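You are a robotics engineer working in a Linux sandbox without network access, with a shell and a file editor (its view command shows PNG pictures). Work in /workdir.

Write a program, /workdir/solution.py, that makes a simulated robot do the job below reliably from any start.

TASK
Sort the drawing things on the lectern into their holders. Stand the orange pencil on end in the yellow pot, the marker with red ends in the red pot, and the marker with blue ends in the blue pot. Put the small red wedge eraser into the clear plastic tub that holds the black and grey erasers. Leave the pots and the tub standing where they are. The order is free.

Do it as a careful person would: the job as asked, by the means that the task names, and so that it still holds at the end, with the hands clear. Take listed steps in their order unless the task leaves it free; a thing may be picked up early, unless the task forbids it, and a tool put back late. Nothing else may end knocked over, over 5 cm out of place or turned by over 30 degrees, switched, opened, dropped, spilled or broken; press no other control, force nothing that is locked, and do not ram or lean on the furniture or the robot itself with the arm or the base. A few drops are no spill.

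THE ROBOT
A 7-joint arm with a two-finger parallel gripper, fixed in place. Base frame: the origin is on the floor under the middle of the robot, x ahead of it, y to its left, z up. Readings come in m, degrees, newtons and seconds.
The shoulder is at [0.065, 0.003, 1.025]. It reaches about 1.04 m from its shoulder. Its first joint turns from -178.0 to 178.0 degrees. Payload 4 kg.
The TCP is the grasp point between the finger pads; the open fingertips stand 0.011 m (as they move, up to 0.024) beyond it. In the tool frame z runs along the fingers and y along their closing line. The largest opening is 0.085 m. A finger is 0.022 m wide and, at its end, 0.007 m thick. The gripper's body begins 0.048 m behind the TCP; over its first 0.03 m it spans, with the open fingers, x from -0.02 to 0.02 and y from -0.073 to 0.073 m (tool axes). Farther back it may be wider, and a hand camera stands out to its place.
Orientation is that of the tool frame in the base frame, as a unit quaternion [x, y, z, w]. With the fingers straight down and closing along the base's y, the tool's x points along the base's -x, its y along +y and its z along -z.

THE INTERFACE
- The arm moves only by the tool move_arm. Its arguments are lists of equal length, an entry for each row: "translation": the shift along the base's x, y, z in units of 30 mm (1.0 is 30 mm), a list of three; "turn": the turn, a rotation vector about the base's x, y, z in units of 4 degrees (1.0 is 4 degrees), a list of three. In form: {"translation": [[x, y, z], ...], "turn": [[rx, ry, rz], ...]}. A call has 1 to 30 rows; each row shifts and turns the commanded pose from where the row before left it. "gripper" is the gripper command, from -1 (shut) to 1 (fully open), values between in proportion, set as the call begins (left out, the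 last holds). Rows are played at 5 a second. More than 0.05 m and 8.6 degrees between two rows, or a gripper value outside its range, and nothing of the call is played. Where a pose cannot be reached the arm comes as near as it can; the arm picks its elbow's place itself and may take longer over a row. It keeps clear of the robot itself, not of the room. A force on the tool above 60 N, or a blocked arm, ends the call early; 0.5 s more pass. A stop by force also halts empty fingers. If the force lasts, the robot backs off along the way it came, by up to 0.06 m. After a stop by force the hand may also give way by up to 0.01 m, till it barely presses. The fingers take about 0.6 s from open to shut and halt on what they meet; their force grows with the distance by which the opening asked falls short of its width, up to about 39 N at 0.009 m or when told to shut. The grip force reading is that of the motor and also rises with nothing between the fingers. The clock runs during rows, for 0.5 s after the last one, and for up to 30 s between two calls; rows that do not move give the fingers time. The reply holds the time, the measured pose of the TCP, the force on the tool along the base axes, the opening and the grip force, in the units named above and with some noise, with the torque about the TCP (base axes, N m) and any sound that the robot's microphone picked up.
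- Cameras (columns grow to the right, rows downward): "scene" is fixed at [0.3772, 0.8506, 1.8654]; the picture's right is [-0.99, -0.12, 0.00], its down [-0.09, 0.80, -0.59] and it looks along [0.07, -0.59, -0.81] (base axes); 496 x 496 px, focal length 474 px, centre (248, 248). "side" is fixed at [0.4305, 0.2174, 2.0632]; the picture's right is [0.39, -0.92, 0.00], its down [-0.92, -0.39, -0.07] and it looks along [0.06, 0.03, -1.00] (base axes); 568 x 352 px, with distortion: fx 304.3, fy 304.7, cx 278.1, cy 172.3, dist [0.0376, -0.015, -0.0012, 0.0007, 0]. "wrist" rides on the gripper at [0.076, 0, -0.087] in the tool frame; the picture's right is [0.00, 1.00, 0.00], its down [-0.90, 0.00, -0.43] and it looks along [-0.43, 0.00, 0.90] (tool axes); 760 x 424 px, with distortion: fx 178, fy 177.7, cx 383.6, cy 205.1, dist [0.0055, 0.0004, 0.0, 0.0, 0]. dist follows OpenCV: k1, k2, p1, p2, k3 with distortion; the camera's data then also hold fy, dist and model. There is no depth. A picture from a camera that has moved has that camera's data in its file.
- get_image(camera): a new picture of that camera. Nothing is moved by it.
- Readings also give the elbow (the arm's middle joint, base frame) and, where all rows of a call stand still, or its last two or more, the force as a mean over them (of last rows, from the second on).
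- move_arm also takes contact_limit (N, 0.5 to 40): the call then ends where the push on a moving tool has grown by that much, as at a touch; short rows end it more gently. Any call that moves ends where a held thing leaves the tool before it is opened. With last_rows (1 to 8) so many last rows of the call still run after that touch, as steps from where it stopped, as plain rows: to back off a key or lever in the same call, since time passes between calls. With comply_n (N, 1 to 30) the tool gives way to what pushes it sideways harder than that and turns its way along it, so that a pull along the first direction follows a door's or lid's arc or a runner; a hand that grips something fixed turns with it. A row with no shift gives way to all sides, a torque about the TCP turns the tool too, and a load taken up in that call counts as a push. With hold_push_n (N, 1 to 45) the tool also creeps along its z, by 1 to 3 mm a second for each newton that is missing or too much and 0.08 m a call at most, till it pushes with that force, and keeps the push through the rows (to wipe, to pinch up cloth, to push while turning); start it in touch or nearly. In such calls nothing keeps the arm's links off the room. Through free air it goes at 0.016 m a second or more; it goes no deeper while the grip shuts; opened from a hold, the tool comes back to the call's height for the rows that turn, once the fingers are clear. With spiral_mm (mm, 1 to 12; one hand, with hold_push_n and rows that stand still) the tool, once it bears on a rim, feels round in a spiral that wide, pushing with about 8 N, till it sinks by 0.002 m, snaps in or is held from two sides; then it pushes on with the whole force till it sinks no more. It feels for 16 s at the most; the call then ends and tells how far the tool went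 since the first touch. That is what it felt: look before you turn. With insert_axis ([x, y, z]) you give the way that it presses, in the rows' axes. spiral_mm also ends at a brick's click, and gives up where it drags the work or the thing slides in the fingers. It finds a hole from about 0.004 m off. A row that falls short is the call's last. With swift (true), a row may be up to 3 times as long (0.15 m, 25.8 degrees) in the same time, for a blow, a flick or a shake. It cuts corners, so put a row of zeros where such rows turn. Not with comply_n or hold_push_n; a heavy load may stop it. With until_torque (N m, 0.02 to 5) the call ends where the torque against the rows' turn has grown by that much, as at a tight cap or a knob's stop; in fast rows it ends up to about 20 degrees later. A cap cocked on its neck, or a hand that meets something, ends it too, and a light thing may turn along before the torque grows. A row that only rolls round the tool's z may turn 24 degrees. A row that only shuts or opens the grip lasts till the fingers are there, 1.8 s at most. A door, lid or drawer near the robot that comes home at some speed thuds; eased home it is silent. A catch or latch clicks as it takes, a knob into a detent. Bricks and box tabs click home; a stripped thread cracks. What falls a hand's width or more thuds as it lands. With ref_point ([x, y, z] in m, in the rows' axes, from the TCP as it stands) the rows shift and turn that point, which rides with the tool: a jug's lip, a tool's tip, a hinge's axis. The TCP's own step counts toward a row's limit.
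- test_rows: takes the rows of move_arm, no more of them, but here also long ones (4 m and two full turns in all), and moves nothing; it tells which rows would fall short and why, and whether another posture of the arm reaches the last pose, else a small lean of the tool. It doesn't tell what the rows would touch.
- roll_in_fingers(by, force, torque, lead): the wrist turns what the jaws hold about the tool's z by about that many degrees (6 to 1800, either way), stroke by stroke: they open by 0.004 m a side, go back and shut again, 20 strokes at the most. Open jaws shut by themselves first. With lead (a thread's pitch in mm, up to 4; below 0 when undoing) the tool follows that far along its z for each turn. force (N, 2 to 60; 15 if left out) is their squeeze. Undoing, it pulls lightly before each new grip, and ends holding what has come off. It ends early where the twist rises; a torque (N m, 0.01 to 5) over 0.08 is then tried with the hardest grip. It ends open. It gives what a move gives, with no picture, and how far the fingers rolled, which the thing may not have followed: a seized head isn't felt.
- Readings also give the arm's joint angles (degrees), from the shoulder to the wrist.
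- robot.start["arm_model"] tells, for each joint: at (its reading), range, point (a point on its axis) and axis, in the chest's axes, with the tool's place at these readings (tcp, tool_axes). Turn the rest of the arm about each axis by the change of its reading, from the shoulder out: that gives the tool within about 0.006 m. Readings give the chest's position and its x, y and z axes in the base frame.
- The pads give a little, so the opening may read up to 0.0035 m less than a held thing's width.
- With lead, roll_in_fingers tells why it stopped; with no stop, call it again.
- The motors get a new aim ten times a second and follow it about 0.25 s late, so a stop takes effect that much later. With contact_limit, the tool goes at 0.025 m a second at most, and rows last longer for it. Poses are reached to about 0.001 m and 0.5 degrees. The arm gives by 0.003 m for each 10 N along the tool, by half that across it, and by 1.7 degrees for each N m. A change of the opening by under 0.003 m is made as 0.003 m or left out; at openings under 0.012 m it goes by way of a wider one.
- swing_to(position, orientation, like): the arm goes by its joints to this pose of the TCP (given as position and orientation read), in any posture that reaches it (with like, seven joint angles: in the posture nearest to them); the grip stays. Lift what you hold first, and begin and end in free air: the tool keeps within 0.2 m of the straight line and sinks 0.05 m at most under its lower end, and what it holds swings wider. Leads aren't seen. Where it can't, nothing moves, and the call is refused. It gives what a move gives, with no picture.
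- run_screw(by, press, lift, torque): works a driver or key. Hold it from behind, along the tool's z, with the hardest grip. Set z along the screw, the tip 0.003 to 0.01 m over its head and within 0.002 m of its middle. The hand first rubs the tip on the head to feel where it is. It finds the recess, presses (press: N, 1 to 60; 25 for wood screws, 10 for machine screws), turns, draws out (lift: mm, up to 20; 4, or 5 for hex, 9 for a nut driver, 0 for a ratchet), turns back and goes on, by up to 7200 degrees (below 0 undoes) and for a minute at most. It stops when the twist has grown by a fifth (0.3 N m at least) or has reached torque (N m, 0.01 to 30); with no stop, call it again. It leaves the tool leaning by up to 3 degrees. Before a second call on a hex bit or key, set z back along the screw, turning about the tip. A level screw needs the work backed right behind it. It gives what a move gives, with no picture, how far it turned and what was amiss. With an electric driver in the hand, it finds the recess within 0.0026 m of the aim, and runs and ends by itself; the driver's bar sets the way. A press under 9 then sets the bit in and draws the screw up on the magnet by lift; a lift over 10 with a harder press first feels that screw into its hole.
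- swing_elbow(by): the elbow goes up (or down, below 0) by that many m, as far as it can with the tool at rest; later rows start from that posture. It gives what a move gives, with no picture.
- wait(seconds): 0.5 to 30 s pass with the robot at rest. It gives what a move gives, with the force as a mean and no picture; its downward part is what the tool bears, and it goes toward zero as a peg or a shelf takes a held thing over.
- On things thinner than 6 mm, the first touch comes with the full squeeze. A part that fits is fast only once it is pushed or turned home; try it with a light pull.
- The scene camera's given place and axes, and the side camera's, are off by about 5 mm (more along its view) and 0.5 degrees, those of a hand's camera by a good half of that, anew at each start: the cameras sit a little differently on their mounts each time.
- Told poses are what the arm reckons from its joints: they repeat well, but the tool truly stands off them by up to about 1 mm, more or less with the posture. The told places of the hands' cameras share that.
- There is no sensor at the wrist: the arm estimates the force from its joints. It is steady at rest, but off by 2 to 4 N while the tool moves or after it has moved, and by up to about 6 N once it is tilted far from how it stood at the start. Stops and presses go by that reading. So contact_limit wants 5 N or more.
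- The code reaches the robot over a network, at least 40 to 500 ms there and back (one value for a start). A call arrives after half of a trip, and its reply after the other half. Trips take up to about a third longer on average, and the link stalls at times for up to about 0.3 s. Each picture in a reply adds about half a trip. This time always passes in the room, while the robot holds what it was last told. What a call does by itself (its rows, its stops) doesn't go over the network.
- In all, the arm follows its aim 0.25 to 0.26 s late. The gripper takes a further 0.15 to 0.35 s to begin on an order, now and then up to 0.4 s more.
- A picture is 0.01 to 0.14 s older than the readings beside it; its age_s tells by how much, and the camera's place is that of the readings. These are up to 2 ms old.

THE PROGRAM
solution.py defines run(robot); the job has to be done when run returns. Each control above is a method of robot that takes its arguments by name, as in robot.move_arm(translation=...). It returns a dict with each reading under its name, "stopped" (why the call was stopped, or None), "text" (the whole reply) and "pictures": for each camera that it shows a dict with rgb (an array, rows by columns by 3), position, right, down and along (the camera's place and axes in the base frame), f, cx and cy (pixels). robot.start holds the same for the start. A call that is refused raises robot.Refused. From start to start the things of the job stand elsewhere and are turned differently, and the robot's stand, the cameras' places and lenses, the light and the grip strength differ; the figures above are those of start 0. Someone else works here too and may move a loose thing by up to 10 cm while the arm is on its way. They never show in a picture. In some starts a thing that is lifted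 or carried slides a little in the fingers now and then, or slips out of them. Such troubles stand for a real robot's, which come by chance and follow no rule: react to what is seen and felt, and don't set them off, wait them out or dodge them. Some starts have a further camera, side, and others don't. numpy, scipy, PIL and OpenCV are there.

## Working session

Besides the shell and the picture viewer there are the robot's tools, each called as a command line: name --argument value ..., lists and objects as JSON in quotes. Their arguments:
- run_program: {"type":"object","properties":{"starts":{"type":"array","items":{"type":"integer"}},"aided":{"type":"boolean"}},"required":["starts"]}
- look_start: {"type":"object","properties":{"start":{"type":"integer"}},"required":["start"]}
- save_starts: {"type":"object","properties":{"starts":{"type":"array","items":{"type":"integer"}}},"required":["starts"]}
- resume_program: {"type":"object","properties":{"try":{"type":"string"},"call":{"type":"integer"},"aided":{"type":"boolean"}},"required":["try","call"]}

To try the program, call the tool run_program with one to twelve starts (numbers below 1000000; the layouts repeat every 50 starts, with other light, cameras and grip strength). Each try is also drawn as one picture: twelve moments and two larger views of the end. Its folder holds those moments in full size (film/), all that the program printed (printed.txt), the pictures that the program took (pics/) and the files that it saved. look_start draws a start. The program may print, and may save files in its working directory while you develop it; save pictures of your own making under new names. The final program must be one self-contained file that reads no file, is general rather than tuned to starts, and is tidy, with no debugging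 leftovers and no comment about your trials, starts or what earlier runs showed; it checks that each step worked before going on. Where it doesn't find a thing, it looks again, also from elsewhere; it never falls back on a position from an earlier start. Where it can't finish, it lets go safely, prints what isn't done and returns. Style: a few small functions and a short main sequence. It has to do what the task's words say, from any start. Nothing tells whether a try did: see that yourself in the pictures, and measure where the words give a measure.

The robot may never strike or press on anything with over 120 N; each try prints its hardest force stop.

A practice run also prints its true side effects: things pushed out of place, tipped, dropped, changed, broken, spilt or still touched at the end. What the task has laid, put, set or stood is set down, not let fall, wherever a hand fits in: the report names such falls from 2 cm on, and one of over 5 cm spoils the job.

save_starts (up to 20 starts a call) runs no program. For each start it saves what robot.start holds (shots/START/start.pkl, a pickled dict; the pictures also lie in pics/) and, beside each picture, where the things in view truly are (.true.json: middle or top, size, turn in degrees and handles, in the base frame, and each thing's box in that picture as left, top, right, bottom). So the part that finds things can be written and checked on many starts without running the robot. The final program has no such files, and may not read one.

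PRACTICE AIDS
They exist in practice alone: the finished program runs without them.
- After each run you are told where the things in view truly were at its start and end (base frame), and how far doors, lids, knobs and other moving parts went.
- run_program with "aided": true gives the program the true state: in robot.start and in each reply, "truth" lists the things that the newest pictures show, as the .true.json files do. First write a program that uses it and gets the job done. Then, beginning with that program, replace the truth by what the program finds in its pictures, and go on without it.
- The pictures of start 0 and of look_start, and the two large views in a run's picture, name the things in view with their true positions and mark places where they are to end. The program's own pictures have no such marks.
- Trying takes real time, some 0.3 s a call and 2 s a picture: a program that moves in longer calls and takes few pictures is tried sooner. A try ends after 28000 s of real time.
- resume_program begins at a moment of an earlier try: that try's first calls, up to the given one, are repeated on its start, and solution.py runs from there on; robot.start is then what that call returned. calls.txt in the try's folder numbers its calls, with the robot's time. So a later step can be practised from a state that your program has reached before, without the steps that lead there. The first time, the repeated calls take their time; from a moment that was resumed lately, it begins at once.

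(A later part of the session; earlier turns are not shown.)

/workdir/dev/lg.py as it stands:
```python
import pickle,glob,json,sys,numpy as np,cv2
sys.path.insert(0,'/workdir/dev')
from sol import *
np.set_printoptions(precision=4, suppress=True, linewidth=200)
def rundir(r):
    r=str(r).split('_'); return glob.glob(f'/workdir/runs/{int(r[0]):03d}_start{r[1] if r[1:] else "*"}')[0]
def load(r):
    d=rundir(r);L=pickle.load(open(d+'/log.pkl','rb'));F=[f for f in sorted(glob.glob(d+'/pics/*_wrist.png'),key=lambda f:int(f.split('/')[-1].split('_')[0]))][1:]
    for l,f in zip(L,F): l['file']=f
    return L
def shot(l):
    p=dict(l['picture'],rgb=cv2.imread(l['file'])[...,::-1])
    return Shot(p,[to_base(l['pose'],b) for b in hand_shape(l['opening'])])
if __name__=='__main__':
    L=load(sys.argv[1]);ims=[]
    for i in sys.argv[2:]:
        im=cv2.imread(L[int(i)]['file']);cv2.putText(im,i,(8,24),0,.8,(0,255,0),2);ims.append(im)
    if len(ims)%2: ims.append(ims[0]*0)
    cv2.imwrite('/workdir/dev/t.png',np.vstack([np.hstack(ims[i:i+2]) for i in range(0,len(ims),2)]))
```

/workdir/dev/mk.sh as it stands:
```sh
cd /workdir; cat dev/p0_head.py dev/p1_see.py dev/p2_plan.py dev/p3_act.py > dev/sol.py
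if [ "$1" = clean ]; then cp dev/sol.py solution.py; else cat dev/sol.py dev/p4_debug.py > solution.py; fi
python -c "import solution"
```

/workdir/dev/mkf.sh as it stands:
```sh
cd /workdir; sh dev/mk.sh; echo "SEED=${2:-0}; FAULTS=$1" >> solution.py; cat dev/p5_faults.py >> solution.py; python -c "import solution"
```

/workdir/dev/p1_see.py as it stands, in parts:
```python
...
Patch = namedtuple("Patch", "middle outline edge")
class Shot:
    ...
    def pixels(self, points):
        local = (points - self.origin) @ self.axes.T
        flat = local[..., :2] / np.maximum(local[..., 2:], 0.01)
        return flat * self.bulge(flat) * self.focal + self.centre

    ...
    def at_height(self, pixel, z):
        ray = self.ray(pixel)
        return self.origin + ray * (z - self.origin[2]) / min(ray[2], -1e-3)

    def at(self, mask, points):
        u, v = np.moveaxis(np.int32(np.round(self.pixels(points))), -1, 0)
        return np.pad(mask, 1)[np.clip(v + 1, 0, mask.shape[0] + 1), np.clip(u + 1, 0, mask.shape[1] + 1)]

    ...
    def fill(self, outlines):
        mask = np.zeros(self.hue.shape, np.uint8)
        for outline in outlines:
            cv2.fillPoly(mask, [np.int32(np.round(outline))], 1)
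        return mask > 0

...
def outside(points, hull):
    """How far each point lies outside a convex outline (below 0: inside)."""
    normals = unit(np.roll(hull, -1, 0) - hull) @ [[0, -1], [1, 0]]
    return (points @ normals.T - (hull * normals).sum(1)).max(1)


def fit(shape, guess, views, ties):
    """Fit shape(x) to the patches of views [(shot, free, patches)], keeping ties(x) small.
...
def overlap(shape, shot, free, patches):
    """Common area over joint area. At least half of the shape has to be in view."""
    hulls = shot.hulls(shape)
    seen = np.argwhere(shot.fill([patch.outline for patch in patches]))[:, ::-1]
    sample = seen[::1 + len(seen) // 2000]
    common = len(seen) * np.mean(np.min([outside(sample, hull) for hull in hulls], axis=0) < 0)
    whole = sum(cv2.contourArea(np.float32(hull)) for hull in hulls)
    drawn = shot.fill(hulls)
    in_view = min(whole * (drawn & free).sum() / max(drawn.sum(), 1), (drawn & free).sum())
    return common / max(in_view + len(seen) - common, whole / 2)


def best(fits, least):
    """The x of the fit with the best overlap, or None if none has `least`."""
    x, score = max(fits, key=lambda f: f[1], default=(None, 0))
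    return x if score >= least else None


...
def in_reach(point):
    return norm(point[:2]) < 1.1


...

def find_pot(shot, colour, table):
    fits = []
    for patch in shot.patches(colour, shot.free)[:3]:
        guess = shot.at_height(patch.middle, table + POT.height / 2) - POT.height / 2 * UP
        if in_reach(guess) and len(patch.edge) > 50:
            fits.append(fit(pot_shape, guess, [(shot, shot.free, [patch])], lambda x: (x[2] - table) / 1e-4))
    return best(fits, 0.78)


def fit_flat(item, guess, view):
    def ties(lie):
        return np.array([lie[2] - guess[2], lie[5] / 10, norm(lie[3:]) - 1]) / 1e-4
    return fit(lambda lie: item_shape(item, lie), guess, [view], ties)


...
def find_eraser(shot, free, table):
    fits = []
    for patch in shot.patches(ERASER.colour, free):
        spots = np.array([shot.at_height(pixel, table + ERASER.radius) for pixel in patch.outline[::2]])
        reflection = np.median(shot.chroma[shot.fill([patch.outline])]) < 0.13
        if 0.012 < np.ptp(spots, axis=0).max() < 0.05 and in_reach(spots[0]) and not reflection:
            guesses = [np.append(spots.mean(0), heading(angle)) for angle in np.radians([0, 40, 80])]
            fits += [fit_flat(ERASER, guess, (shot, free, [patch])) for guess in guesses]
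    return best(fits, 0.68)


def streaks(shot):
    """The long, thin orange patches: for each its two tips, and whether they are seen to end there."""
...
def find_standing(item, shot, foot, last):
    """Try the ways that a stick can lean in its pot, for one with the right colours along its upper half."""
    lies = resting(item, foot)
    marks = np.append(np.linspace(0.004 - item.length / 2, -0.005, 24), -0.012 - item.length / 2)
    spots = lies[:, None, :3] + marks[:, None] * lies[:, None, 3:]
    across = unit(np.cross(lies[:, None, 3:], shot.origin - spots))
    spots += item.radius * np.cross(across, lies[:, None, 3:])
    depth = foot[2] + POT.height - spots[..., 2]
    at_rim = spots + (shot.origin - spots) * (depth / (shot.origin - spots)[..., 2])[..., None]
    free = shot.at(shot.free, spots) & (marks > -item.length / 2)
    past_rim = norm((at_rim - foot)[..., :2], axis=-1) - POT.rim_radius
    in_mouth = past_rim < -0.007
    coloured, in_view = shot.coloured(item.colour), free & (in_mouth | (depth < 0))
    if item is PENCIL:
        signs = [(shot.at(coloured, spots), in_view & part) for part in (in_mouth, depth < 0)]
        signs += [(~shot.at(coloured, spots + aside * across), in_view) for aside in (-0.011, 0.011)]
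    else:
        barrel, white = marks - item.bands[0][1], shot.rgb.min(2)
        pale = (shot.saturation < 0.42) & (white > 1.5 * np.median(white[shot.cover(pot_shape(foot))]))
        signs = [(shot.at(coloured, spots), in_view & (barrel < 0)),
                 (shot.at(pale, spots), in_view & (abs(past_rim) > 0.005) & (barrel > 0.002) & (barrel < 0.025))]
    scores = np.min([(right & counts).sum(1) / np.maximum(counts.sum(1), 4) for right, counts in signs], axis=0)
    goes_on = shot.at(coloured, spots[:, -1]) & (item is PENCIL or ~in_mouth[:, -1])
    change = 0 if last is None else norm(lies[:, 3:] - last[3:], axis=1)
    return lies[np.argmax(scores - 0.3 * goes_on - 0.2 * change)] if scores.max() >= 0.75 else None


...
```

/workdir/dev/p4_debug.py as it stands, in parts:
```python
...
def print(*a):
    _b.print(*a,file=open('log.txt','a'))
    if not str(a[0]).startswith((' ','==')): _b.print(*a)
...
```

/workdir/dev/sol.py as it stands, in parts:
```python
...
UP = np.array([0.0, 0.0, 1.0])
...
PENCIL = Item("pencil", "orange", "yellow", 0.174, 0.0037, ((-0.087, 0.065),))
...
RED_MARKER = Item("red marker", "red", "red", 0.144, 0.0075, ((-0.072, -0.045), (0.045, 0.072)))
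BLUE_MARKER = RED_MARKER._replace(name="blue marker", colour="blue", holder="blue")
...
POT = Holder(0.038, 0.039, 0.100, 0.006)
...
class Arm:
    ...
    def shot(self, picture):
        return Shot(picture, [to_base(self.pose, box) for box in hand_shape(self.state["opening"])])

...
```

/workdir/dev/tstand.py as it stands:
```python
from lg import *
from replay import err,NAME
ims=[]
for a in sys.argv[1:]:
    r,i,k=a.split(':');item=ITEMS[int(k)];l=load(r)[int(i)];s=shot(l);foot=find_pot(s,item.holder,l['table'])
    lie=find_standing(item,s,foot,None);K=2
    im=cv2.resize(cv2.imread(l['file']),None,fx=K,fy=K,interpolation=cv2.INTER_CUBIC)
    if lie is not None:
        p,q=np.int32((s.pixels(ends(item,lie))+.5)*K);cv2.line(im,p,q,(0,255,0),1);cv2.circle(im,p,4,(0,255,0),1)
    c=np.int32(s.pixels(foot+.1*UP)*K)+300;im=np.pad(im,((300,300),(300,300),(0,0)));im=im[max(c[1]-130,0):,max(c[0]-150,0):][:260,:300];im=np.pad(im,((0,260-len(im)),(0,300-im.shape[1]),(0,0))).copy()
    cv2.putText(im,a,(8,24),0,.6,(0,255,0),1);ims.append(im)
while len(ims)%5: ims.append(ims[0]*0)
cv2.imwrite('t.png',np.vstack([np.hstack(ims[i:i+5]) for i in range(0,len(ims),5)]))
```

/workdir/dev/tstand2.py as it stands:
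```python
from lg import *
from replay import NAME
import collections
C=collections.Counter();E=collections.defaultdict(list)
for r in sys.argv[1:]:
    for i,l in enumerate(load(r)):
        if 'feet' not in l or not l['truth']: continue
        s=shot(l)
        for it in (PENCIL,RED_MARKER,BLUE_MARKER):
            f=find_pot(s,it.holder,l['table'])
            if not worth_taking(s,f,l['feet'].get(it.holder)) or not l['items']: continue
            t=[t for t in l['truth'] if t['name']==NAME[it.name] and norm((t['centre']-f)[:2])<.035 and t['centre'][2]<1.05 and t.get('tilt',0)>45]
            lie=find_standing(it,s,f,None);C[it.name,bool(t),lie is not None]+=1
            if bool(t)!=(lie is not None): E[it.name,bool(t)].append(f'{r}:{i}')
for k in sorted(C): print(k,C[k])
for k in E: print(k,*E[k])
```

```bash
cd /workdir; grep -v "  move None\|fingers\|feel_down" runs/012_start122/log.txt | cut -c1-170 | sed -n 1,48p
```

```text
  swing None t10 [0.3667, 0.3668, 1.2287] [0.6, -0.3, 0.4] 0.03 [49.2, 14.1, -1.2, 58.2, 0.5, 93.4, -0.1]
  swing None t12 [0.5048, 0.1754, 1.2288] [0.9, 1.1, 1.0] 0.03 [21.3, 14.1, 0.0, 58.1, -0.1, 93.5, 0.2]
  pic1 z0.9445 red[-4  1  0] blu[-4  0  0] ERA[-3  1  0] RED[-3 -1  0] BLU[-3  1  0]
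  pic1 z0.9445 tub[-5  1  0] yel[-2  1  0] red[-3  1  0] PEN[-4  2  1] ERA[-1  1  0]
== pencil
  pic2 z0.9445 tub[-2  0  0] yel[-4  0  0] red[-3  2  0] PEN[-3  0  1] ERA[-2  0  0] RED[-4  4  0]
 FAULT early [-0.0073 -0.0646  0.    ]
  way True 1.10 (0, 0.025, 55, 0, 0)
  pic3 z0.9445 tub[ 0 -2  0] PEN[ 0 -2  1] ERA[-2  1  0]
  way True 0.70 (0, 0.025, 55, 0, 0)
  pic4 z0.9445 tub[-1 -1  0] yel[-1 -1  0] PEN[-1 -2  1] ERA[ 0 -1  0]
  pic5 z0.9445 tub[-1  0  0] PEN[ 0 -1  1] ERA[ 0 -1  0]
 FAULT holder [0.0764 0.0283 0.    ]
pencil: there is no clear way
pencil: there is no clear way
pencil: there is no clear way
  way True 0.79 (0, 0.025, 55, 0, 0)
  move stopped in row 9: the force on the tool  t45 [0.6615, 0.0086, 1.0043] [1.2, -0.3, 2.3] 0.0081 [-6.7, 43.6, -5.8, 50.5, -6.0, 86.4, 93.0]
== pencil
  pic6 z0.9445 tub[-4  0  0] red[-3  2  0] PEN[-3  1  1] RED[-4  4  0]
  pic7 z0.9445 tub[-1  3  0] yel[-2  1  0] red[-3  0  0] PEN[-3  1  2] ERA[-2  0  0] RED[-4  3  0]
  way True 1.07 (0, 0.025, 55, 0, 0)
  pic8 z0.9445 tub[-2 -1  0] yel[-2  0  0] PEN[-1 -1  1] ERA[0 0 0]
  pic9 z0.9445 tub[-1  0  0] PEN[-1  0  1] ERA[0 0 0]
  way True 2.30 (330, (-7, -7))
  pic10 z0.9445 yel[0 0 0] red[1 0 0]
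  held [ 0.0205 -0.      0.0223  0.8192  0.      0.5736] -> SAME err [0 0 1]
  move stopped in row 11: the force on the tool t87 [0.3705, 0.12, 1.0631] [1.4, 1.4, 4.6] 0.0081 [17.8, 19.8, -68.5, 128.5, 65.7, 96.7, 32.3]
  pic11 stands 15467 0.9066399431046744
  pic12 z0.9445 yel[0 0 0] red[1 0 0] PEN*[ 2 25 -2]
== eraser
  pic13 z0.9445 tub[-3  0  0] red[-3  1  0] ERA[-2  1  0] RED[-4  3  0]
 FAULT early [-0.0741  0.0244  0.    ]
  way True 7.54 (180, 0.0, 80, 0, 0)
  pic14 z0.9445 yel[0 2 0] PEN*[ 10  -5 -11] ERA[1 2 0]
  way True 2.27 (0, 0.0, 105, 0, 0)
  pic15 z0.9445 tub[-1 -3  0] yel[-2 -1  1] PEN*[-27 -20 -12] ERA[ 0 -2  0] RED[-3  0  0]
  pic16 z0.9445 ERA[-1 -3  0]
 FAULT late [ 0.0124 -0.0246  0.    ]
  move stopped in row 12: the force on the tool t127 [0.4925, 0.1207, 0.9696] [1.8, -0.4, 3.0] 0.0389 [-1.4, 35.2, -43.0, 84.0, 33.5, 82.9, 33.4]
eraser: the grip didn't hold
== eraser
  swing None t139 [0.4872, 0.0695, 1.2243] [2.2, -0.3, 1.4] 0.0389 [7.1, 11.0, -2.8, 62.1, 0.8, 97.1, -0.6]
  pic17 z0.9445 tub[-3  1  0] red[-3  1  0] ERA[-2  1  0] RED[-4  4  0]
  way True 0.79 (300, 0.0, 105, 0, 0)
  pic18 z0.9445 yel[-3  0  0] red[-3  2  1] PEN*[ 8 -1 -8] ERA[-1  0  0] RED[-5  3  0]
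  pic19 z0.9445 yel[-2  0  0] red[-3  2  1] ERA[-2  0  0] RED[-6  2  0]
  move stopped in row 11: the force on the tool t152 [0.4816, 0.1416, 0.9698] [1.0, -1.6, 2.9] 0.0389 [15.1, 32.6, -0.7, 78.1, -3.9, 83.7, -15.1]
```

```bash
cd /workdir/dev; sh mkf.sh "{'drop':.75,'holder late':.4}" 1
```

```text
(no output)
```

run_program --starts '[154,158,164,171]' --aided true

```text
start 154: the program ran to its end; ended at 606 s after 394 calls; force stops 0; side effects: none; picture: runs/013_start154/film.png
truly, at the start (base frame, m): drawing pencil middle [0.66, 0.031, 0.987], turned 90.0 degrees; brush pot middle [0.422, 0.05, 0.995], turned -126.0 degrees; sketch marker middle [0.348, 0.229, 0.952], turned 49.0 degrees; brush pot middle [0.468, 0.201, 0.995], turned 164.0 degrees; sketch marker middle [0.413, 0.546, 0.952], turned 8.0 degrees; brush pot middle [0.563, 0.414, 0.995], turned -165.0 degrees; wedge eraser middle [0.446, 0.295, 0.95], turned -162.0 degrees; plastic tub middle [0.66, 0.045, 0.979], turned -90.0 degrees; wedge eraser middle [0.62, 0.032, 0.954], turned -72.0 degrees; wedge eraser middle [0.66, 0.003, 0.954], turned 0.0 degrees; wedge eraser middle [0.636, 0.079, 0.954], turned -144.0 degrees
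truly, at the end (base frame, m): drawing pencil middle [0.431, 0.035, 1.022], turned 136.0 degrees; brush pot middle [0.422, 0.05, 0.995], turned -126.0 degrees; sketch marker middle [0.482, 0.185, 1.02], turned -49.0 degrees; brush pot middle [0.468, 0.201, 0.995], turned 164.0 degrees; sketch marker middle [0.572, 0.433, 1.02], turned -102.0 degrees; brush pot middle [0.563, 0.414, 0.995], turned -165.0 degrees; wedge eraser middle [0.662, 0.046, 0.954], turned -60.0 degrees; plastic tub middle [0.66, 0.045, 0.979], turned -90.0 degrees
truly, parts that move: keyboard next key slides from 0 (shut) to 2 (open) mm: -0 at the start, -0 to -0 on the way, -0 at the end; keyboard back key slides from 0 (shut) to 2 (open) mm: -0 at the start, -0 to -0 on the way, -0 at the end; keyboard plot key slides from 0 (shut) to 2 (open) mm: -0 at the start, -0 to -0 on the way, -0 at the end; keyboard print key slides from 0 (shut) to 2 (open) mm: -0 at the start, -0 to -0 on the way, -0 at the end; monitor screen turns from -15 (shut) to 5 (open) degrees: 0.1 at the start, 0.1 to 0.1 on the way, 0.1 at the end
eraser: it slipped out
eraser: it isn't seen from close by
eraser: it isn't seen from close by
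red marker: it slipped out
blue marker: it slipped out
blue marker: it didn't get to its holder's floor
pencil: it or its holder isn't found
pencil: it or its holder isn't found
pencil: it or its holder isn't found
Not done: pencil

start 158: the program ran to its end; ended at 350 s after 231 calls; force stops 0; side effects: wedge eraser was dropped, not set down; wedge eraser was let fall 19 cm into its place; picture: runs/013_start158/film.png
truly, at the start (base frame, m): drawing pencil middle [0.66, 0.081, 0.987], turned 90.0 degrees; brush pot middle [0.444, 0.06, 0.995], turned -65.0 degrees; sketch marker middle [0.352, 0.3, 0.952], turned 40.0 degrees; brush pot middle [0.547, 0.396, 0.995], turned -54.0 degrees; sketch marker middle [0.458, 0.712, 0.952], turned -87.0 degrees; brush pot middle [0.565, 0.615, 0.995], turned -25.0 degrees; wedge eraser middle [0.496, 0.142, 0.95], turned 14.0 degrees; plastic tub middle [0.66, 0.095, 0.979], turned -90.0 degrees
truly, at the end (base frame, m): drawing pencil middle [0.451, 0.045, 1.021], turned 117.0 degrees; brush pot middle [0.444, 0.06, 0.995], turned -65.0 degrees; sketch marker middle [0.547, 0.393, 1.021], turned 90.0 degrees; brush pot middle [0.547, 0.396, 0.995], turned -54.0 degrees; sketch marker middle [0.567, 0.622, 1.021], turned -104.0 degrees; brush pot middle [0.565, 0.615, 0.995], turned -25.0 degrees; wedge eraser middle [0.612, 0.066, 0.961], turned -63.0 degrees; plastic tub middle [0.66, 0.096, 0.979], turned -90.0 degrees; keyboard back key middle [0.688, 0.477, 0.964], slid to -0.0 (shut 0.0, open 0.002); keyboard next key middle [0.689, 0.422, 0.964], slid to -0.0 (shut 0.0, open 0.002); keyboard print key middle [0.713, 0.478, 0.964], slid to -0.0 (shut 0.0, open 0.002);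 keyboard plot key middle [0.713, 0.423, 0.964], slid to -0.0 (shut 0.0, open 0.002); keyboard middle [0.725, 0.618, 0.955], turned -89.0 degrees
truly, parts that move: keyboard next key slides from 0 (shut) to 2 (open) mm: -0 at the start, -0 to -0 on the way, -0 at the end; keyboard back key slides from 0 (shut) to 2 (open) mm: -0 at the start, -0 to -0 on the way, -0 at the end; keyboard plot key slides from 0 (shut) to 2 (open) mm: -0 at the start, -0 to -0 on the way, -0 at the end; keyboard print key slides from 0 (shut) to 2 (open) mm: -0 at the start, -0 to -0 on the way, -0 at the end; keyboard tray slides from 0 (shut) to 300 (open) mm: 0 at the start, 0 to 0 on the way, 0 at the end; control panel camera button slides from 0 (shut) to 2 (open) mm: -0 at the start, -0 to -0 on the way, -0 at the end; control panel document button slides from 0 (shut) to 2 (open) mm: -0 at the start, -0 to -0 on the way, -0 at the end; monitor screen turns from -15 (shut) to 5 (open) degrees: 0.1 at the start, 0.1 to 0.1 on the way, 0.1 at the end
pencil: it slipped out
pencil: it isn't seen from close by
eraser: it slipped out
eraser: it didn't get to its holder's floor
eraser: stopped in row 6: the held thing left the tool; the commanded pose is now the measured one
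red marker: it slipped out
red marker: it didn't get to its holder's floor
All four things are in their holders.

start 164: the program ran to its end; ended at 450 s after 239 calls; force stops 0; side effects: wedge eraser was dropped, not set down; wedge eraser was let fall 13 cm into its place; picture: runs/013_start164/film.png
truly, at the start (base frame, m): drawing pencil middle [0.66, 0.031, 0.987], turned 90.0 degrees; brush pot middle [0.458, 0.144, 0.995], turned -158.0 degrees; sketch marker middle [0.387, 0.347, 0.952], turned 55.0 degrees; brush pot middle [0.5, 0.29, 0.995], turned -90.0 degrees; sketch marker middle [0.362, 0.68, 0.952], turned 140.0 degrees; brush pot middle [0.551, 0.522, 0.995], turned -86.0 degrees; wedge eraser middle [0.431, 0.247, 0.95], turned -33.0 degrees; plastic tub middle [0.66, 0.045, 0.979], turned -90.0 degrees; wedge eraser middle [0.636, 0.079, 0.954], turned -144.0 degrees; wedge eraser middle [0.62, 0.032, 0.954], turned -72.0 degrees; keyboard next key middle [0.688, 0.372, 0.964], slid to -0.0 (shut 0.0, open 0.002)
truly, at the end (base frame, m): drawing pencil middle [0.469, 0.132, 1.021], turned 131.0 degrees; brush pot middle [0.458, 0.144, 0.995], turned -158.0 degrees; sketch marker middle [0.521, 0.283, 1.021], turned 164.0 degrees; brush pot middle [0.5, 0.29, 0.995], turned -90.0 degrees; sketch marker middle [0.553, 0.531, 1.021], turned -105.0 degrees; brush pot middle [0.551, 0.522, 0.995], turned -86.0 degrees; wedge eraser middle [0.442, 0.288, 0.952], turned -7.0 degrees; plastic tub middle [0.66, 0.045, 0.979], turned -90.0 degrees; keyboard next key middle [0.688, 0.372, 0.964], slid to -0.0 (shut 0.0, open 0.002); keyboard back key middle [0.687, 0.427, 0.964], slid to -0.0 (shut 0.0, open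 0.002); keyboard plot key middle [0.713, 0.373, 0.964], slid to -0.0 (shut 0.0, open 0.002); keyboard print key middle [0.712, 0.428, 0.964], slid to -0.0 (shut 0.0, open 0.002); keyboard middle [0.725, 0.568, 0.955], turned -89.0 degrees
truly, parts that move: keyboard next key slides from 0 (shut) to 2 (open) mm: -0 at the start, -0 to -0 on the way, -0 at the end; keyboard back key slides from 0 (shut) to 2 (open) mm: -0 at the start, -0 to -0 on the way, -0 at the end; keyboard plot key slides from 0 (shut) to 2 (open) mm: -0 at the start, -0 to -0 on the way, -0 at the end; keyboard print key slides from 0 (shut) to 2 (open) mm: -0 at the start, -0 to -0 on the way, -0 at the end; control panel camera button slides from 0 (shut) to 2 (open) mm: -0 at the start, -0 to -0 on the way, -0 at the end; control panel document button slides from 0 (shut) to 2 (open) mm: -0 at the start, -0 to -0 on the way, -0 at the end; monitor screen turns from -15 (shut) to 5 (open) degrees: 0.1 at the start, 0.1 to 0.1 on the way, 0.1 at the end; keyboard tray slides from 0 (shut) to 300 (open) mm: 0 at the start, 0 to 0 on the way, 0 at the end
pencil: it slipped out
pencil: it didn't get to its holder's floor
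eraser: it slipped out
eraser: it isn't seen from close by
eraser: it isn't seen from close by
red marker: it slipped out
blue marker: it slipped out
eraser: it isn't seen from close by
eraser: it isn't seen from close by
eraser: it isn't seen from close by
Not done: eraser

start 171: the program ran to its end; ended at 488 s after 335 calls; force stops 0; side effects: marker on the floor; brush pot was pushed out of place; picture: runs/013_start171/film.png
truly, at the start (base frame, m): drawing pencil middle [0.66, 0.031, 0.987], turned 90.0 degrees; brush pot middle [0.45, 0.116, 0.995], turned 91.0 degrees; sketch marker middle [0.371, 0.285, 0.952], turned 65.0 degrees; brush pot middle [0.519, 0.248, 0.995], turned 171.0 degrees; sketch marker middle [0.345, 0.61, 0.952], turned 95.0 degrees; brush pot middle [0.535, 0.636, 0.995], turned -51.0 degrees; wedge eraser middle [0.484, 0.395, 0.95], turned 65.0 degrees; plastic tub middle [0.66, 0.045, 0.979], turned -90.0 degrees; wedge eraser middle [0.62, 0.032, 0.954], turned -72.0 degrees; wedge eraser middle [0.636, 0.079, 0.954], turned -144.0 degrees; wedge eraser middle [0.66, 0.003, 0.954], turned 0.0 degrees; wedge eraser middle [0.684, 0.079, 0.954], turned 144.0 degrees; wedge eraser middle [0.7, 0.032, 0.954], turned 72.0 degrees
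truly, at the end (base frame, m): drawing pencil middle [0.625, 0.026, 0.992], turned 90.0 degrees; brush pot middle [0.45, 0.116, 0.995], turned 91.0 degrees; sketch marker middle [0.357, 0.546, 0.007], turned 67.0 degrees; brush pot middle [0.519, 0.248, 0.995], turned 171.0 degrees; sketch marker middle [0.563, 0.717, 1.021], turned -154.0 degrees; brush pot middle [0.552, 0.693, 0.995], turned -49.0 degrees; wedge eraser middle [0.657, 0.046, 0.954], turned 60.0 degrees; plastic tub middle [0.655, 0.043, 0.979], turned -89.0 degrees
truly, parts that move: keyboard next key slides from 0 (shut) to 2 (open) mm: -0 at the start, -0 to -0 on the way, -0 at the end; keyboard back key slides from 0 (shut) to 2 (open) mm: -0 at the start, -0 to -0 on the way, -0 at the end; keyboard plot key slides from 0 (shut) to 2 (open) mm: -0 at the start, -0 to -0 on the way, -0 at the end; keyboard print key slides from 0 (shut) to 2 (open) mm: -0 at the start, -0 to -0 on the way, -0 at the end; keyboard tray slides from 0 (shut) to 300 (open) mm: 0 at the start, 0 to 0 on the way, 0 at the end; monitor screen turns from -15 (shut) to 5 (open) degrees: 0.1 at the start, 0.1 to 0.1 on the way, 0.1 at the end; control panel camera button slides from 0 (shut) to 2 (open) mm: -0 at the start, -0 to -0 on the way, -0 at the end; control panel document button slides from 0 (shut) to 2 (open) mm: -0 at the start, -0 to -0 on the way, -0 at the end
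pencil: it slipped out
eraser: it didn't get to its holder's floor
red marker: it slipped out
red marker: it or its holder isn't found
red marker: it or its holder isn't found
blue marker: it slipped out
red marker: it or its holder isn't found
red marker: it or its holder isn't found
red marker: it or its holder isn't found
Not done: red marker
```

```bash
cd /workdir; F='  move None\|fingers\|feel_down\|swing\|way True'; grep -v "$F" runs/013_start171/log.txt | cut -c1-150 | sed -n 6,22p;  grep -c "PEN\*" runs/013_start171/log.txt; grep -A7 "FAULT holder" runs/013_start171/log.txt | grep -v "fingers\|way True" | cut -c1-120 | tail -8; echo ======154; grep -v "$F" runs/013_start154/log.txt | cut -c1-150 | grep -n "PEN\|==\|yel" | sed -n '6,12p;22,40p'
```

```text
  pic4 z0.9490 tub[ 3  0 -4] PEN[ 3 -3 -3]
 FAULT drop 2 [ 0.6389 -0.0099  1.1479  0.0028  0.     -1.5496]
pencil: it slipped out
== pencil
  pic5 z0.9490 tub[ 5 -3 -4] yel[ 1 -4 -4] red[ 1 -3 -4] PEN*[166 -90 -50] ERA[ 0 -2 -4] RED[ 1 -2 -4]
== eraser
  pic6 z0.9490 tub[ 4 -4 -4] yel[ 1 -3 -4] red[ 2 -1 -4] ERA[ 2 -2 -4] RED[ 1 -2 -4]
  pic7 z0.9490 ERA[ 1  0 -4] BLU[ 2  0 -4]
  pic8 z0.9490 ERA[ 0  0 -4]
  move stopped in row 13: the force on the tool t64 [0.4832, 0.395, 0.9678] [-0.5, -0.3, 0.5] 0.0387 [34.4, 41.7, -17.8, 61.8, 11.7, 78.2, 15.9]
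  pic9 z0.9438 tub[ 1 -3  1] yel[10 -3  1] red[ 8 -7  1]
 FAULT holder late [-0.0323 -0.05    0.    ]
  move stopped in row 11: the force on the tool t77 [0.6269, -0.0014, 1.0363] [1.4, 0.2, 1.0] 0.0192 [-5.6, 37.6, -11.8, 55.5, 7.2, 87.4, 41.0]
eraser: it didn't get to its holder's floor
  pic10 z0.9438 tub[ 2 -3  1] yel[10 -3  1]
  pic11 z0.9438 tub[ 2 -3  1] yel[11 -2  1] red[ 7 -5  1]
  move stopped in row 8: the force on the tool  t90 [0.6579, 0.047, 0.9796] [0.5, -0.3, 0.6] 0.0192 [-1.5, 44.2, -13.9, 53.9, 9.6, 82.8, 50.2]
9
--
 FAULT holder late [0.0203 0.0785 0.    ]
  move None t272 [0.5493, 0.7072, 1.0891] [2.3, -0.2, -1.0] 0.0149 [62.4, 65.3, -16.8, 4.2, 39.5, 74.1, 147.4]
  move stopped in row 10: the force on the tool t274 [0.5515, 0.7116, 1.082] [1.7, 0.3, -0.3] 0.0149 [62.8, 66.6, -11.5,
  feel_down 0.0039 t274 [0.5515, 0.7116, 1.082] [1.7, 0.3, -0.3] 0.0149 [62.8, 66.6, -11.5, 2.5, 34.6, 73.9, 147.7]
  pic42 stands 11225 0.7542984409799555
  pic43 z0.9444 blu[-2  0  1] BLU*[-7  6 -1]
  pic44 z0.9444 tub[ 3 -4  1] yel[ 4 -1  1] red[ 3 -2  1] PEN*[ 183 -120  -39] ERA*[1 0 0]
======154
9:  pic7 z0.9508 tub[ 2  1 -6] yel[-2  1 -6] PEN[ 2 -3 -4]
10:  pic8 z0.9508 tub[ 2  1 -6] yel[ 4  2 -6] PEN[ 3 -3 -4]
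11:  pic9 z0.9508 yel[ 2  1 -6] red[ 3  3 -6]
15:  pic11 z0.9508 yel[ 1  1 -6] red[ 3  3 -6] PEN*[ 1  1 -7]
16:== eraser
18:  pic13 z0.9508 yel[-1 -5 -6] red[ 0 -4 -6] blu[ 2  2 -6] PEN*[ -6 -48 -19] ERA[ 1 -3 -6] RED[-1 -1 -6]
23:== eraser
62:== blue marker
64:  pic39 z0.9448 yel[3 2 0] red[2 2 0] blu[1 0 0] ERA[ 1 -1  0] RED*[-2  9 -3] BLU[3 1 0]
90:== pencil
103:== pencil
116:== pencil
129:== eraser
131:  pic91 z0.9447 yel[7 3 0] PEN*[-4  0 -3] ERA[ 0 -3  0]
```

```bash
cd /workdir/dev; python tstand.py 13_171:5:0 13_171:44:0 13_154:39:0 13_154:13:0 13_154:91:0; cp t.png a.png; grep -n "pic" ../runs/013_start154/log.txt | sed -n '56,70p' | cut -c1-110;  grep -A12 "eraser: it slipped" ../runs/013_start164/log.txt | grep pic | cut -c1-130; python - <<'E'
from lg import *
L=load('13_154');M=load('13_164');a=cv2.imread('a.png')
ims=[cv2.imread(L[i]['file'])[:330,130:630] for i in (12,58,59)]
cv2.imwrite('t.png',np.vstack([a,np.hstack(ims)]))
E
```

```text
152:  pic55 z0.9447 tub[ 1 -3  0] red[ 4 -4  0] ERA[ 1 -5  0] RED*[ 2 -6  0]
153:  pic56 z0.9447 red[-1  4  0] blu[-1  2  0] RED*[-3  2  0]
155:  pic57 z0.9447 tub[ 4 -3  0] red[ 3 -3  0] blu[ 2 -5  0] RED*[ 3 -4  0]
156:  pic58 z0.9447 tub[ 4 -3  0] red[ 2 -3  0] blu[ 2 -6  0] RED*[ 2 -4  0]
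157:  pic59 z0.9447 tub[ 4 -2  0] red[ 3 -3  0] blu[ 2 -5  0] RED*[ 3 -4  0]
158:  pic60 z0.9447 red[1 3 0] blu[0 1 0] ERA[0 0 0] RED*[1 3 0] BLU*[-7  3 -1]
159:  pic61 z0.9447 tub[ 0 -1  0] blu[ 3 -3  0] ERA[ 1 -2  0] BLU*[-2 -2  0]
160:  pic62 z0.9447 blu[1 2 0] ERA[1 1 0] BLU*[-8  6 -1]
161:  pic63 z0.9447 tub[ 1 -1  0] red[0 0 0] RED*[-1 -2  0]
162:  pic64 z0.9447 tub[0 0 0] blu[ 5 -2  0] ERA[ 2 -1  0] BLU*[ 3 -5 -2]
163:  pic65 z0.9447 blu[-1  4  0] BLU*[-3  1 -2]
164:  pic66 z0.9447 tub[ 1 -4  0] red[ 4 -4  0] ERA[ 1 -5  0] RED*[ 2 -6  0]
165:  pic67 z0.9447 red[-1  4  0] blu[-1  2  0] RED*[-3  2  0]
168:  pic68 z0.9447 tub[ 4 -3  0] red[ 3 -4  0] blu[ 2 -6  0] RED*[ 3 -4  0]
169:  pic69 z0.9447 tub[ 4 -1  0] red[ 3 -4  0] blu[ 2 -6  0] RED*[ 3 -4  0]
  pic17 z0.9436 tub[ 3 -1  1] yel[0 1 1] red[1 3 1] ERA[-2  1  3]
  pic18 z0.9436 yel[-2 -4  1] red[-1  0  1] blu[2 4 1] PEN*[-2 -3  0] ERA[-2 -1  3] RED[-3  1  1]
  pic19 z0.9436 yel[-2 -3  1] red[-1  0  1] blu[2 5 1] PEN*[-1 -2  0] RED[-3  1  1]
  pic20 z0.9436 tub[ 3 -3  1] yel[ 1 -1  1] red[1 1 1] blu[3 6 1] PEN*[1 1 0] ERA[-1  0  3] RED[0 4 1]
```

View /workdir/dev/t.png

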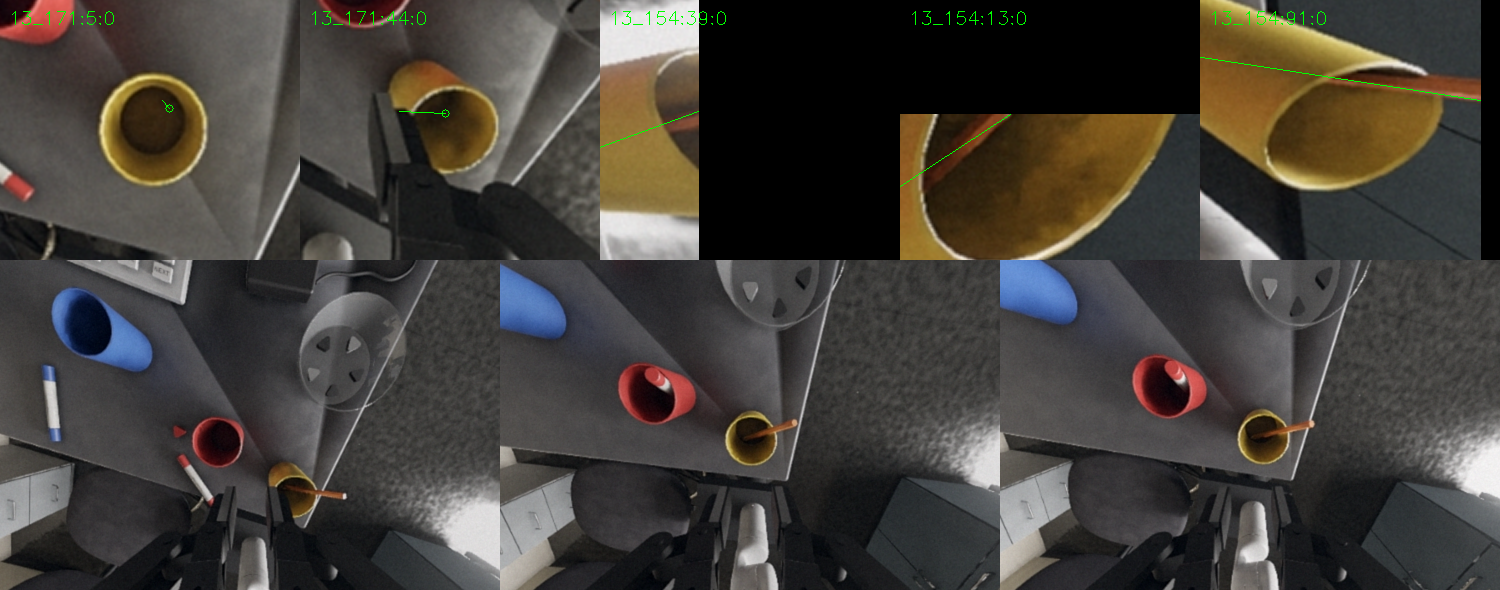

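```bash
cd /workdir/dev; export OMP_NUM_THREADS=1; echo before; python bench.py 1 2 pi | cut -c1-200; python - <<'E'
s=open('p1_see.py').read()
s=s.replace('''def find_pot(shot, colour, table):
    fits = []
    for patch in shot.patches(colour, shot.free)[:3]:
        guess = shot.at_height(patch.middle, table + POT.height / 2) - POT.height / 2 * UP
''','''def unnotched(patch):
    hull = cv2.convexHull(patch.outline)[:, 0]
    return Patch(patch.middle, hull, patch.edge[outside(patch.edge, hull) > -2])


def find_pot(shot, colour, table):
    """A stick in front of a pot cuts a notch into its patch, so the patches are also tried with notches filled."""
    fits, patches = [], shot.patches(colour, shot.free)[:3]
    for patch in patches + [unnotched(patch) for patch in patches]:
        guess = shot.at_height(patch.middle, table + POT.height / 2) - POT.height / 2 * UP
''')
s=s.replace("seen = np.argwhere(shot.fill([patch.outline for patch in patches]))[:, ::-1]","seen = np.argwhere(shot.fill([patch.outline for patch in patches]) & free)[:, ::-1]")
s=s.replace("    return best(fits, 0.68)\n\n\ndef streaks","    return best(fits, 0.58)\n\n\ndef streaks")
s=s.replace('''        signs += [(~shot.at(coloured, spots + aside * across), in_view) for aside in (-0.011, 0.011)]
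''','''        signs += [(~shot.at(coloured, spots + aside * across), in_view) for aside in (-0.011, 0.011)]
        # Seen end-on, it can't be told from the orange shade in the pot.
        signs += [(norm(np.gradient(shot.pixels(spots), axis=1), axis=-1) * in_view.sum(1, keepdims=True) > 25, in_view)]
''')
open('p1_see.py','w').write(s)
E
sh mk.sh; echo after; python bench.py 1 2 pi | cut -c1-200; python tstand2.py 7_0 7_1 7_2 7_3 7_4 7_5 8_6 8_7 8_8 8_9 8_10 8_11 8_12 8_13 13_171 13_154 13_164 9_19 | grep pencil | cut -c1-400
```

```text
before
blue         n=297 med=4.4 n19=6 bad
blue marker  n=137 med=3.4 n19=3 bad
eraser       n=328 med=5.2 n19=11 bad 7_5:26=376 8_10:32=108 8_10:74=110 8_8:2=219 12_107:28=21 13_154:52=118 13_154:74=119
pencil       n=118 med=4.6 n19=8 bad 8_10:14=158 8_10:20=148 8_10:52=149 9_14:14=133 9_17:18=143 9_19:42=179 9_19:50=128 11_333310:16=160
red          n=451 med=3.8 n19=21 bad
red marker   n=177 med=3.8 n19=6 bad
yellow       n=297 med=4.0 n19=19 bad
after
blue         n=305 med=4.4 n19=6 bad
blue marker  n=137 med=3.4 n19=3 bad
eraser       n=341 med=5.2 n19=11 bad 7_5:26=376 8_10:32=108 8_10:74=110 8_8:2=219 11_761219:4=385 12_107:28=21 12_112:26=343 13_154:24=339
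pencil       n=118 med=4.6 n19=8 bad 8_10:14=158 8_10:20=148 8_10:52=149 9_14:14=133 9_17:18=143 9_19:42=179 9_19:50=128 11_333310:16=160
red          n=465 med=3.9 n19=21 bad 11_1051:14=20 11_1051:16=27 13_164:42=23
red marker   n=177 med=3.8 n19=6 bad
yellow       n=330 med=4.0 n19=21 bad
('pencil', False, False) 118
('pencil', True, False) 51
('pencil', True, True) 165
('pencil', True) 7_0:27 7_0:33 7_0:36 7_1:15 7_2:16 7_2:17 7_2:18 7_2:25 7_2:30 7_2:37 7_2:38 7_2:39 7_2:40 7_3:11 7_5:24 7_5:27 7_5:34 8_7:15 8_8:13 8_8:19 8_8:29 8_9:16 8_10:38 8_10:39 8_10:48 8_10:49 8_10:59 8_10:60 8_10:69 8_10:70 8_10:80 8_10:81 8_11:39 8_11:49 8_12:11 8_13:10 8_13:15 13_154:18 13_154:29 13_154:39 13_154:55 13_154:66 13_154:77 13_154:88 13_154:104 13_164:17 9_19:42 9_19:43 9_
```

```bash
cd /workdir/dev; export OMP_NUM_THREADS=1; python - <<'E'
s=open('p1_see.py').read()
old=s[s.index("def find_pot("):s.index("def fit_flat(")]
new='''def find_pot(shot, colour, table):
    """A stick in front of a pot cuts a notch into its patch, so the second try is with the notches filled."""
    def fits(patches):
        for patch in patches:
            guess = shot.at_height(patch.middle, table + POT.height / 2) - POT.height / 2 * UP
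            if in_reach(guess) and len(patch.edge) > 50:
                yield fit(pot_shape, guess, [(shot, shot.free, [patch])], lambda x: (x[2] - table) / 1e-4)

    patches = shot.patches(colour, shot.free)[:3]
    foot = best(fits(patches), 0.78)
    return best(fits(map(unnotched, patches)), 0.88) if foot is None else foot


'''
s=s.replace(old,new)
s=s.replace("keepdims=True) > 25, in_view)","keepdims=True) > float(__import__('os').environ.get('ML',14)), in_view)")
open('p1_see.py','w').write(s)
s=open('tstand2.py').read()
s=s.replace("for it in (PENCIL,RED_MARKER,BLUE_MARKER):","for it in ((PENCIL,) if 'ML' in __import__('os').environ else (PENCIL,RED_MARKER,BLUE_MARKER)):").replace("for k in E: print(k,*E[k])","for k in E: print(k,*E[k][:6])")
open('tstand2.py','w').write(s)
E
sh mk.sh; python bench.py 1 2 p | cut -c1-200; R=$(ls -d ../runs/0{07,08,09,11,12,13}_* | sed 's/.*runs\/0*//; s/start//'); (ML=0 python tstand2.py $R > a.txt & ML=14 python tstand2.py $R > b.txt; wait); cat a.txt b.txt
```

```text
blue         n=299 med=4.4 n19=6 bad
red          n=458 med=3.8 n19=21 bad
yellow       n=319 med=4.0 n19=19 bad
('pencil', False, False) 189
('pencil', False, True) 15
('pencil', True, False) 28
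('pencil', True, True) 325
('pencil', True) 7_2:17 7_2:39 7_3:11 8_10:39 8_10:48 8_10:59
('pencil', False) 9_18:3 9_25:2 12_122:2 12_122:6 13_154:5 13_154:6
('pencil', False, False) 201
('pencil', False, True) 3
('pencil', True, False) 52
('pencil', True, True) 301
('pencil', True) 7_2:17 7_2:18 7_2:25 7_2:37 7_2:38 7_2:39
('pencil', False) 13_171:52 13_171:61 13_171:70
```

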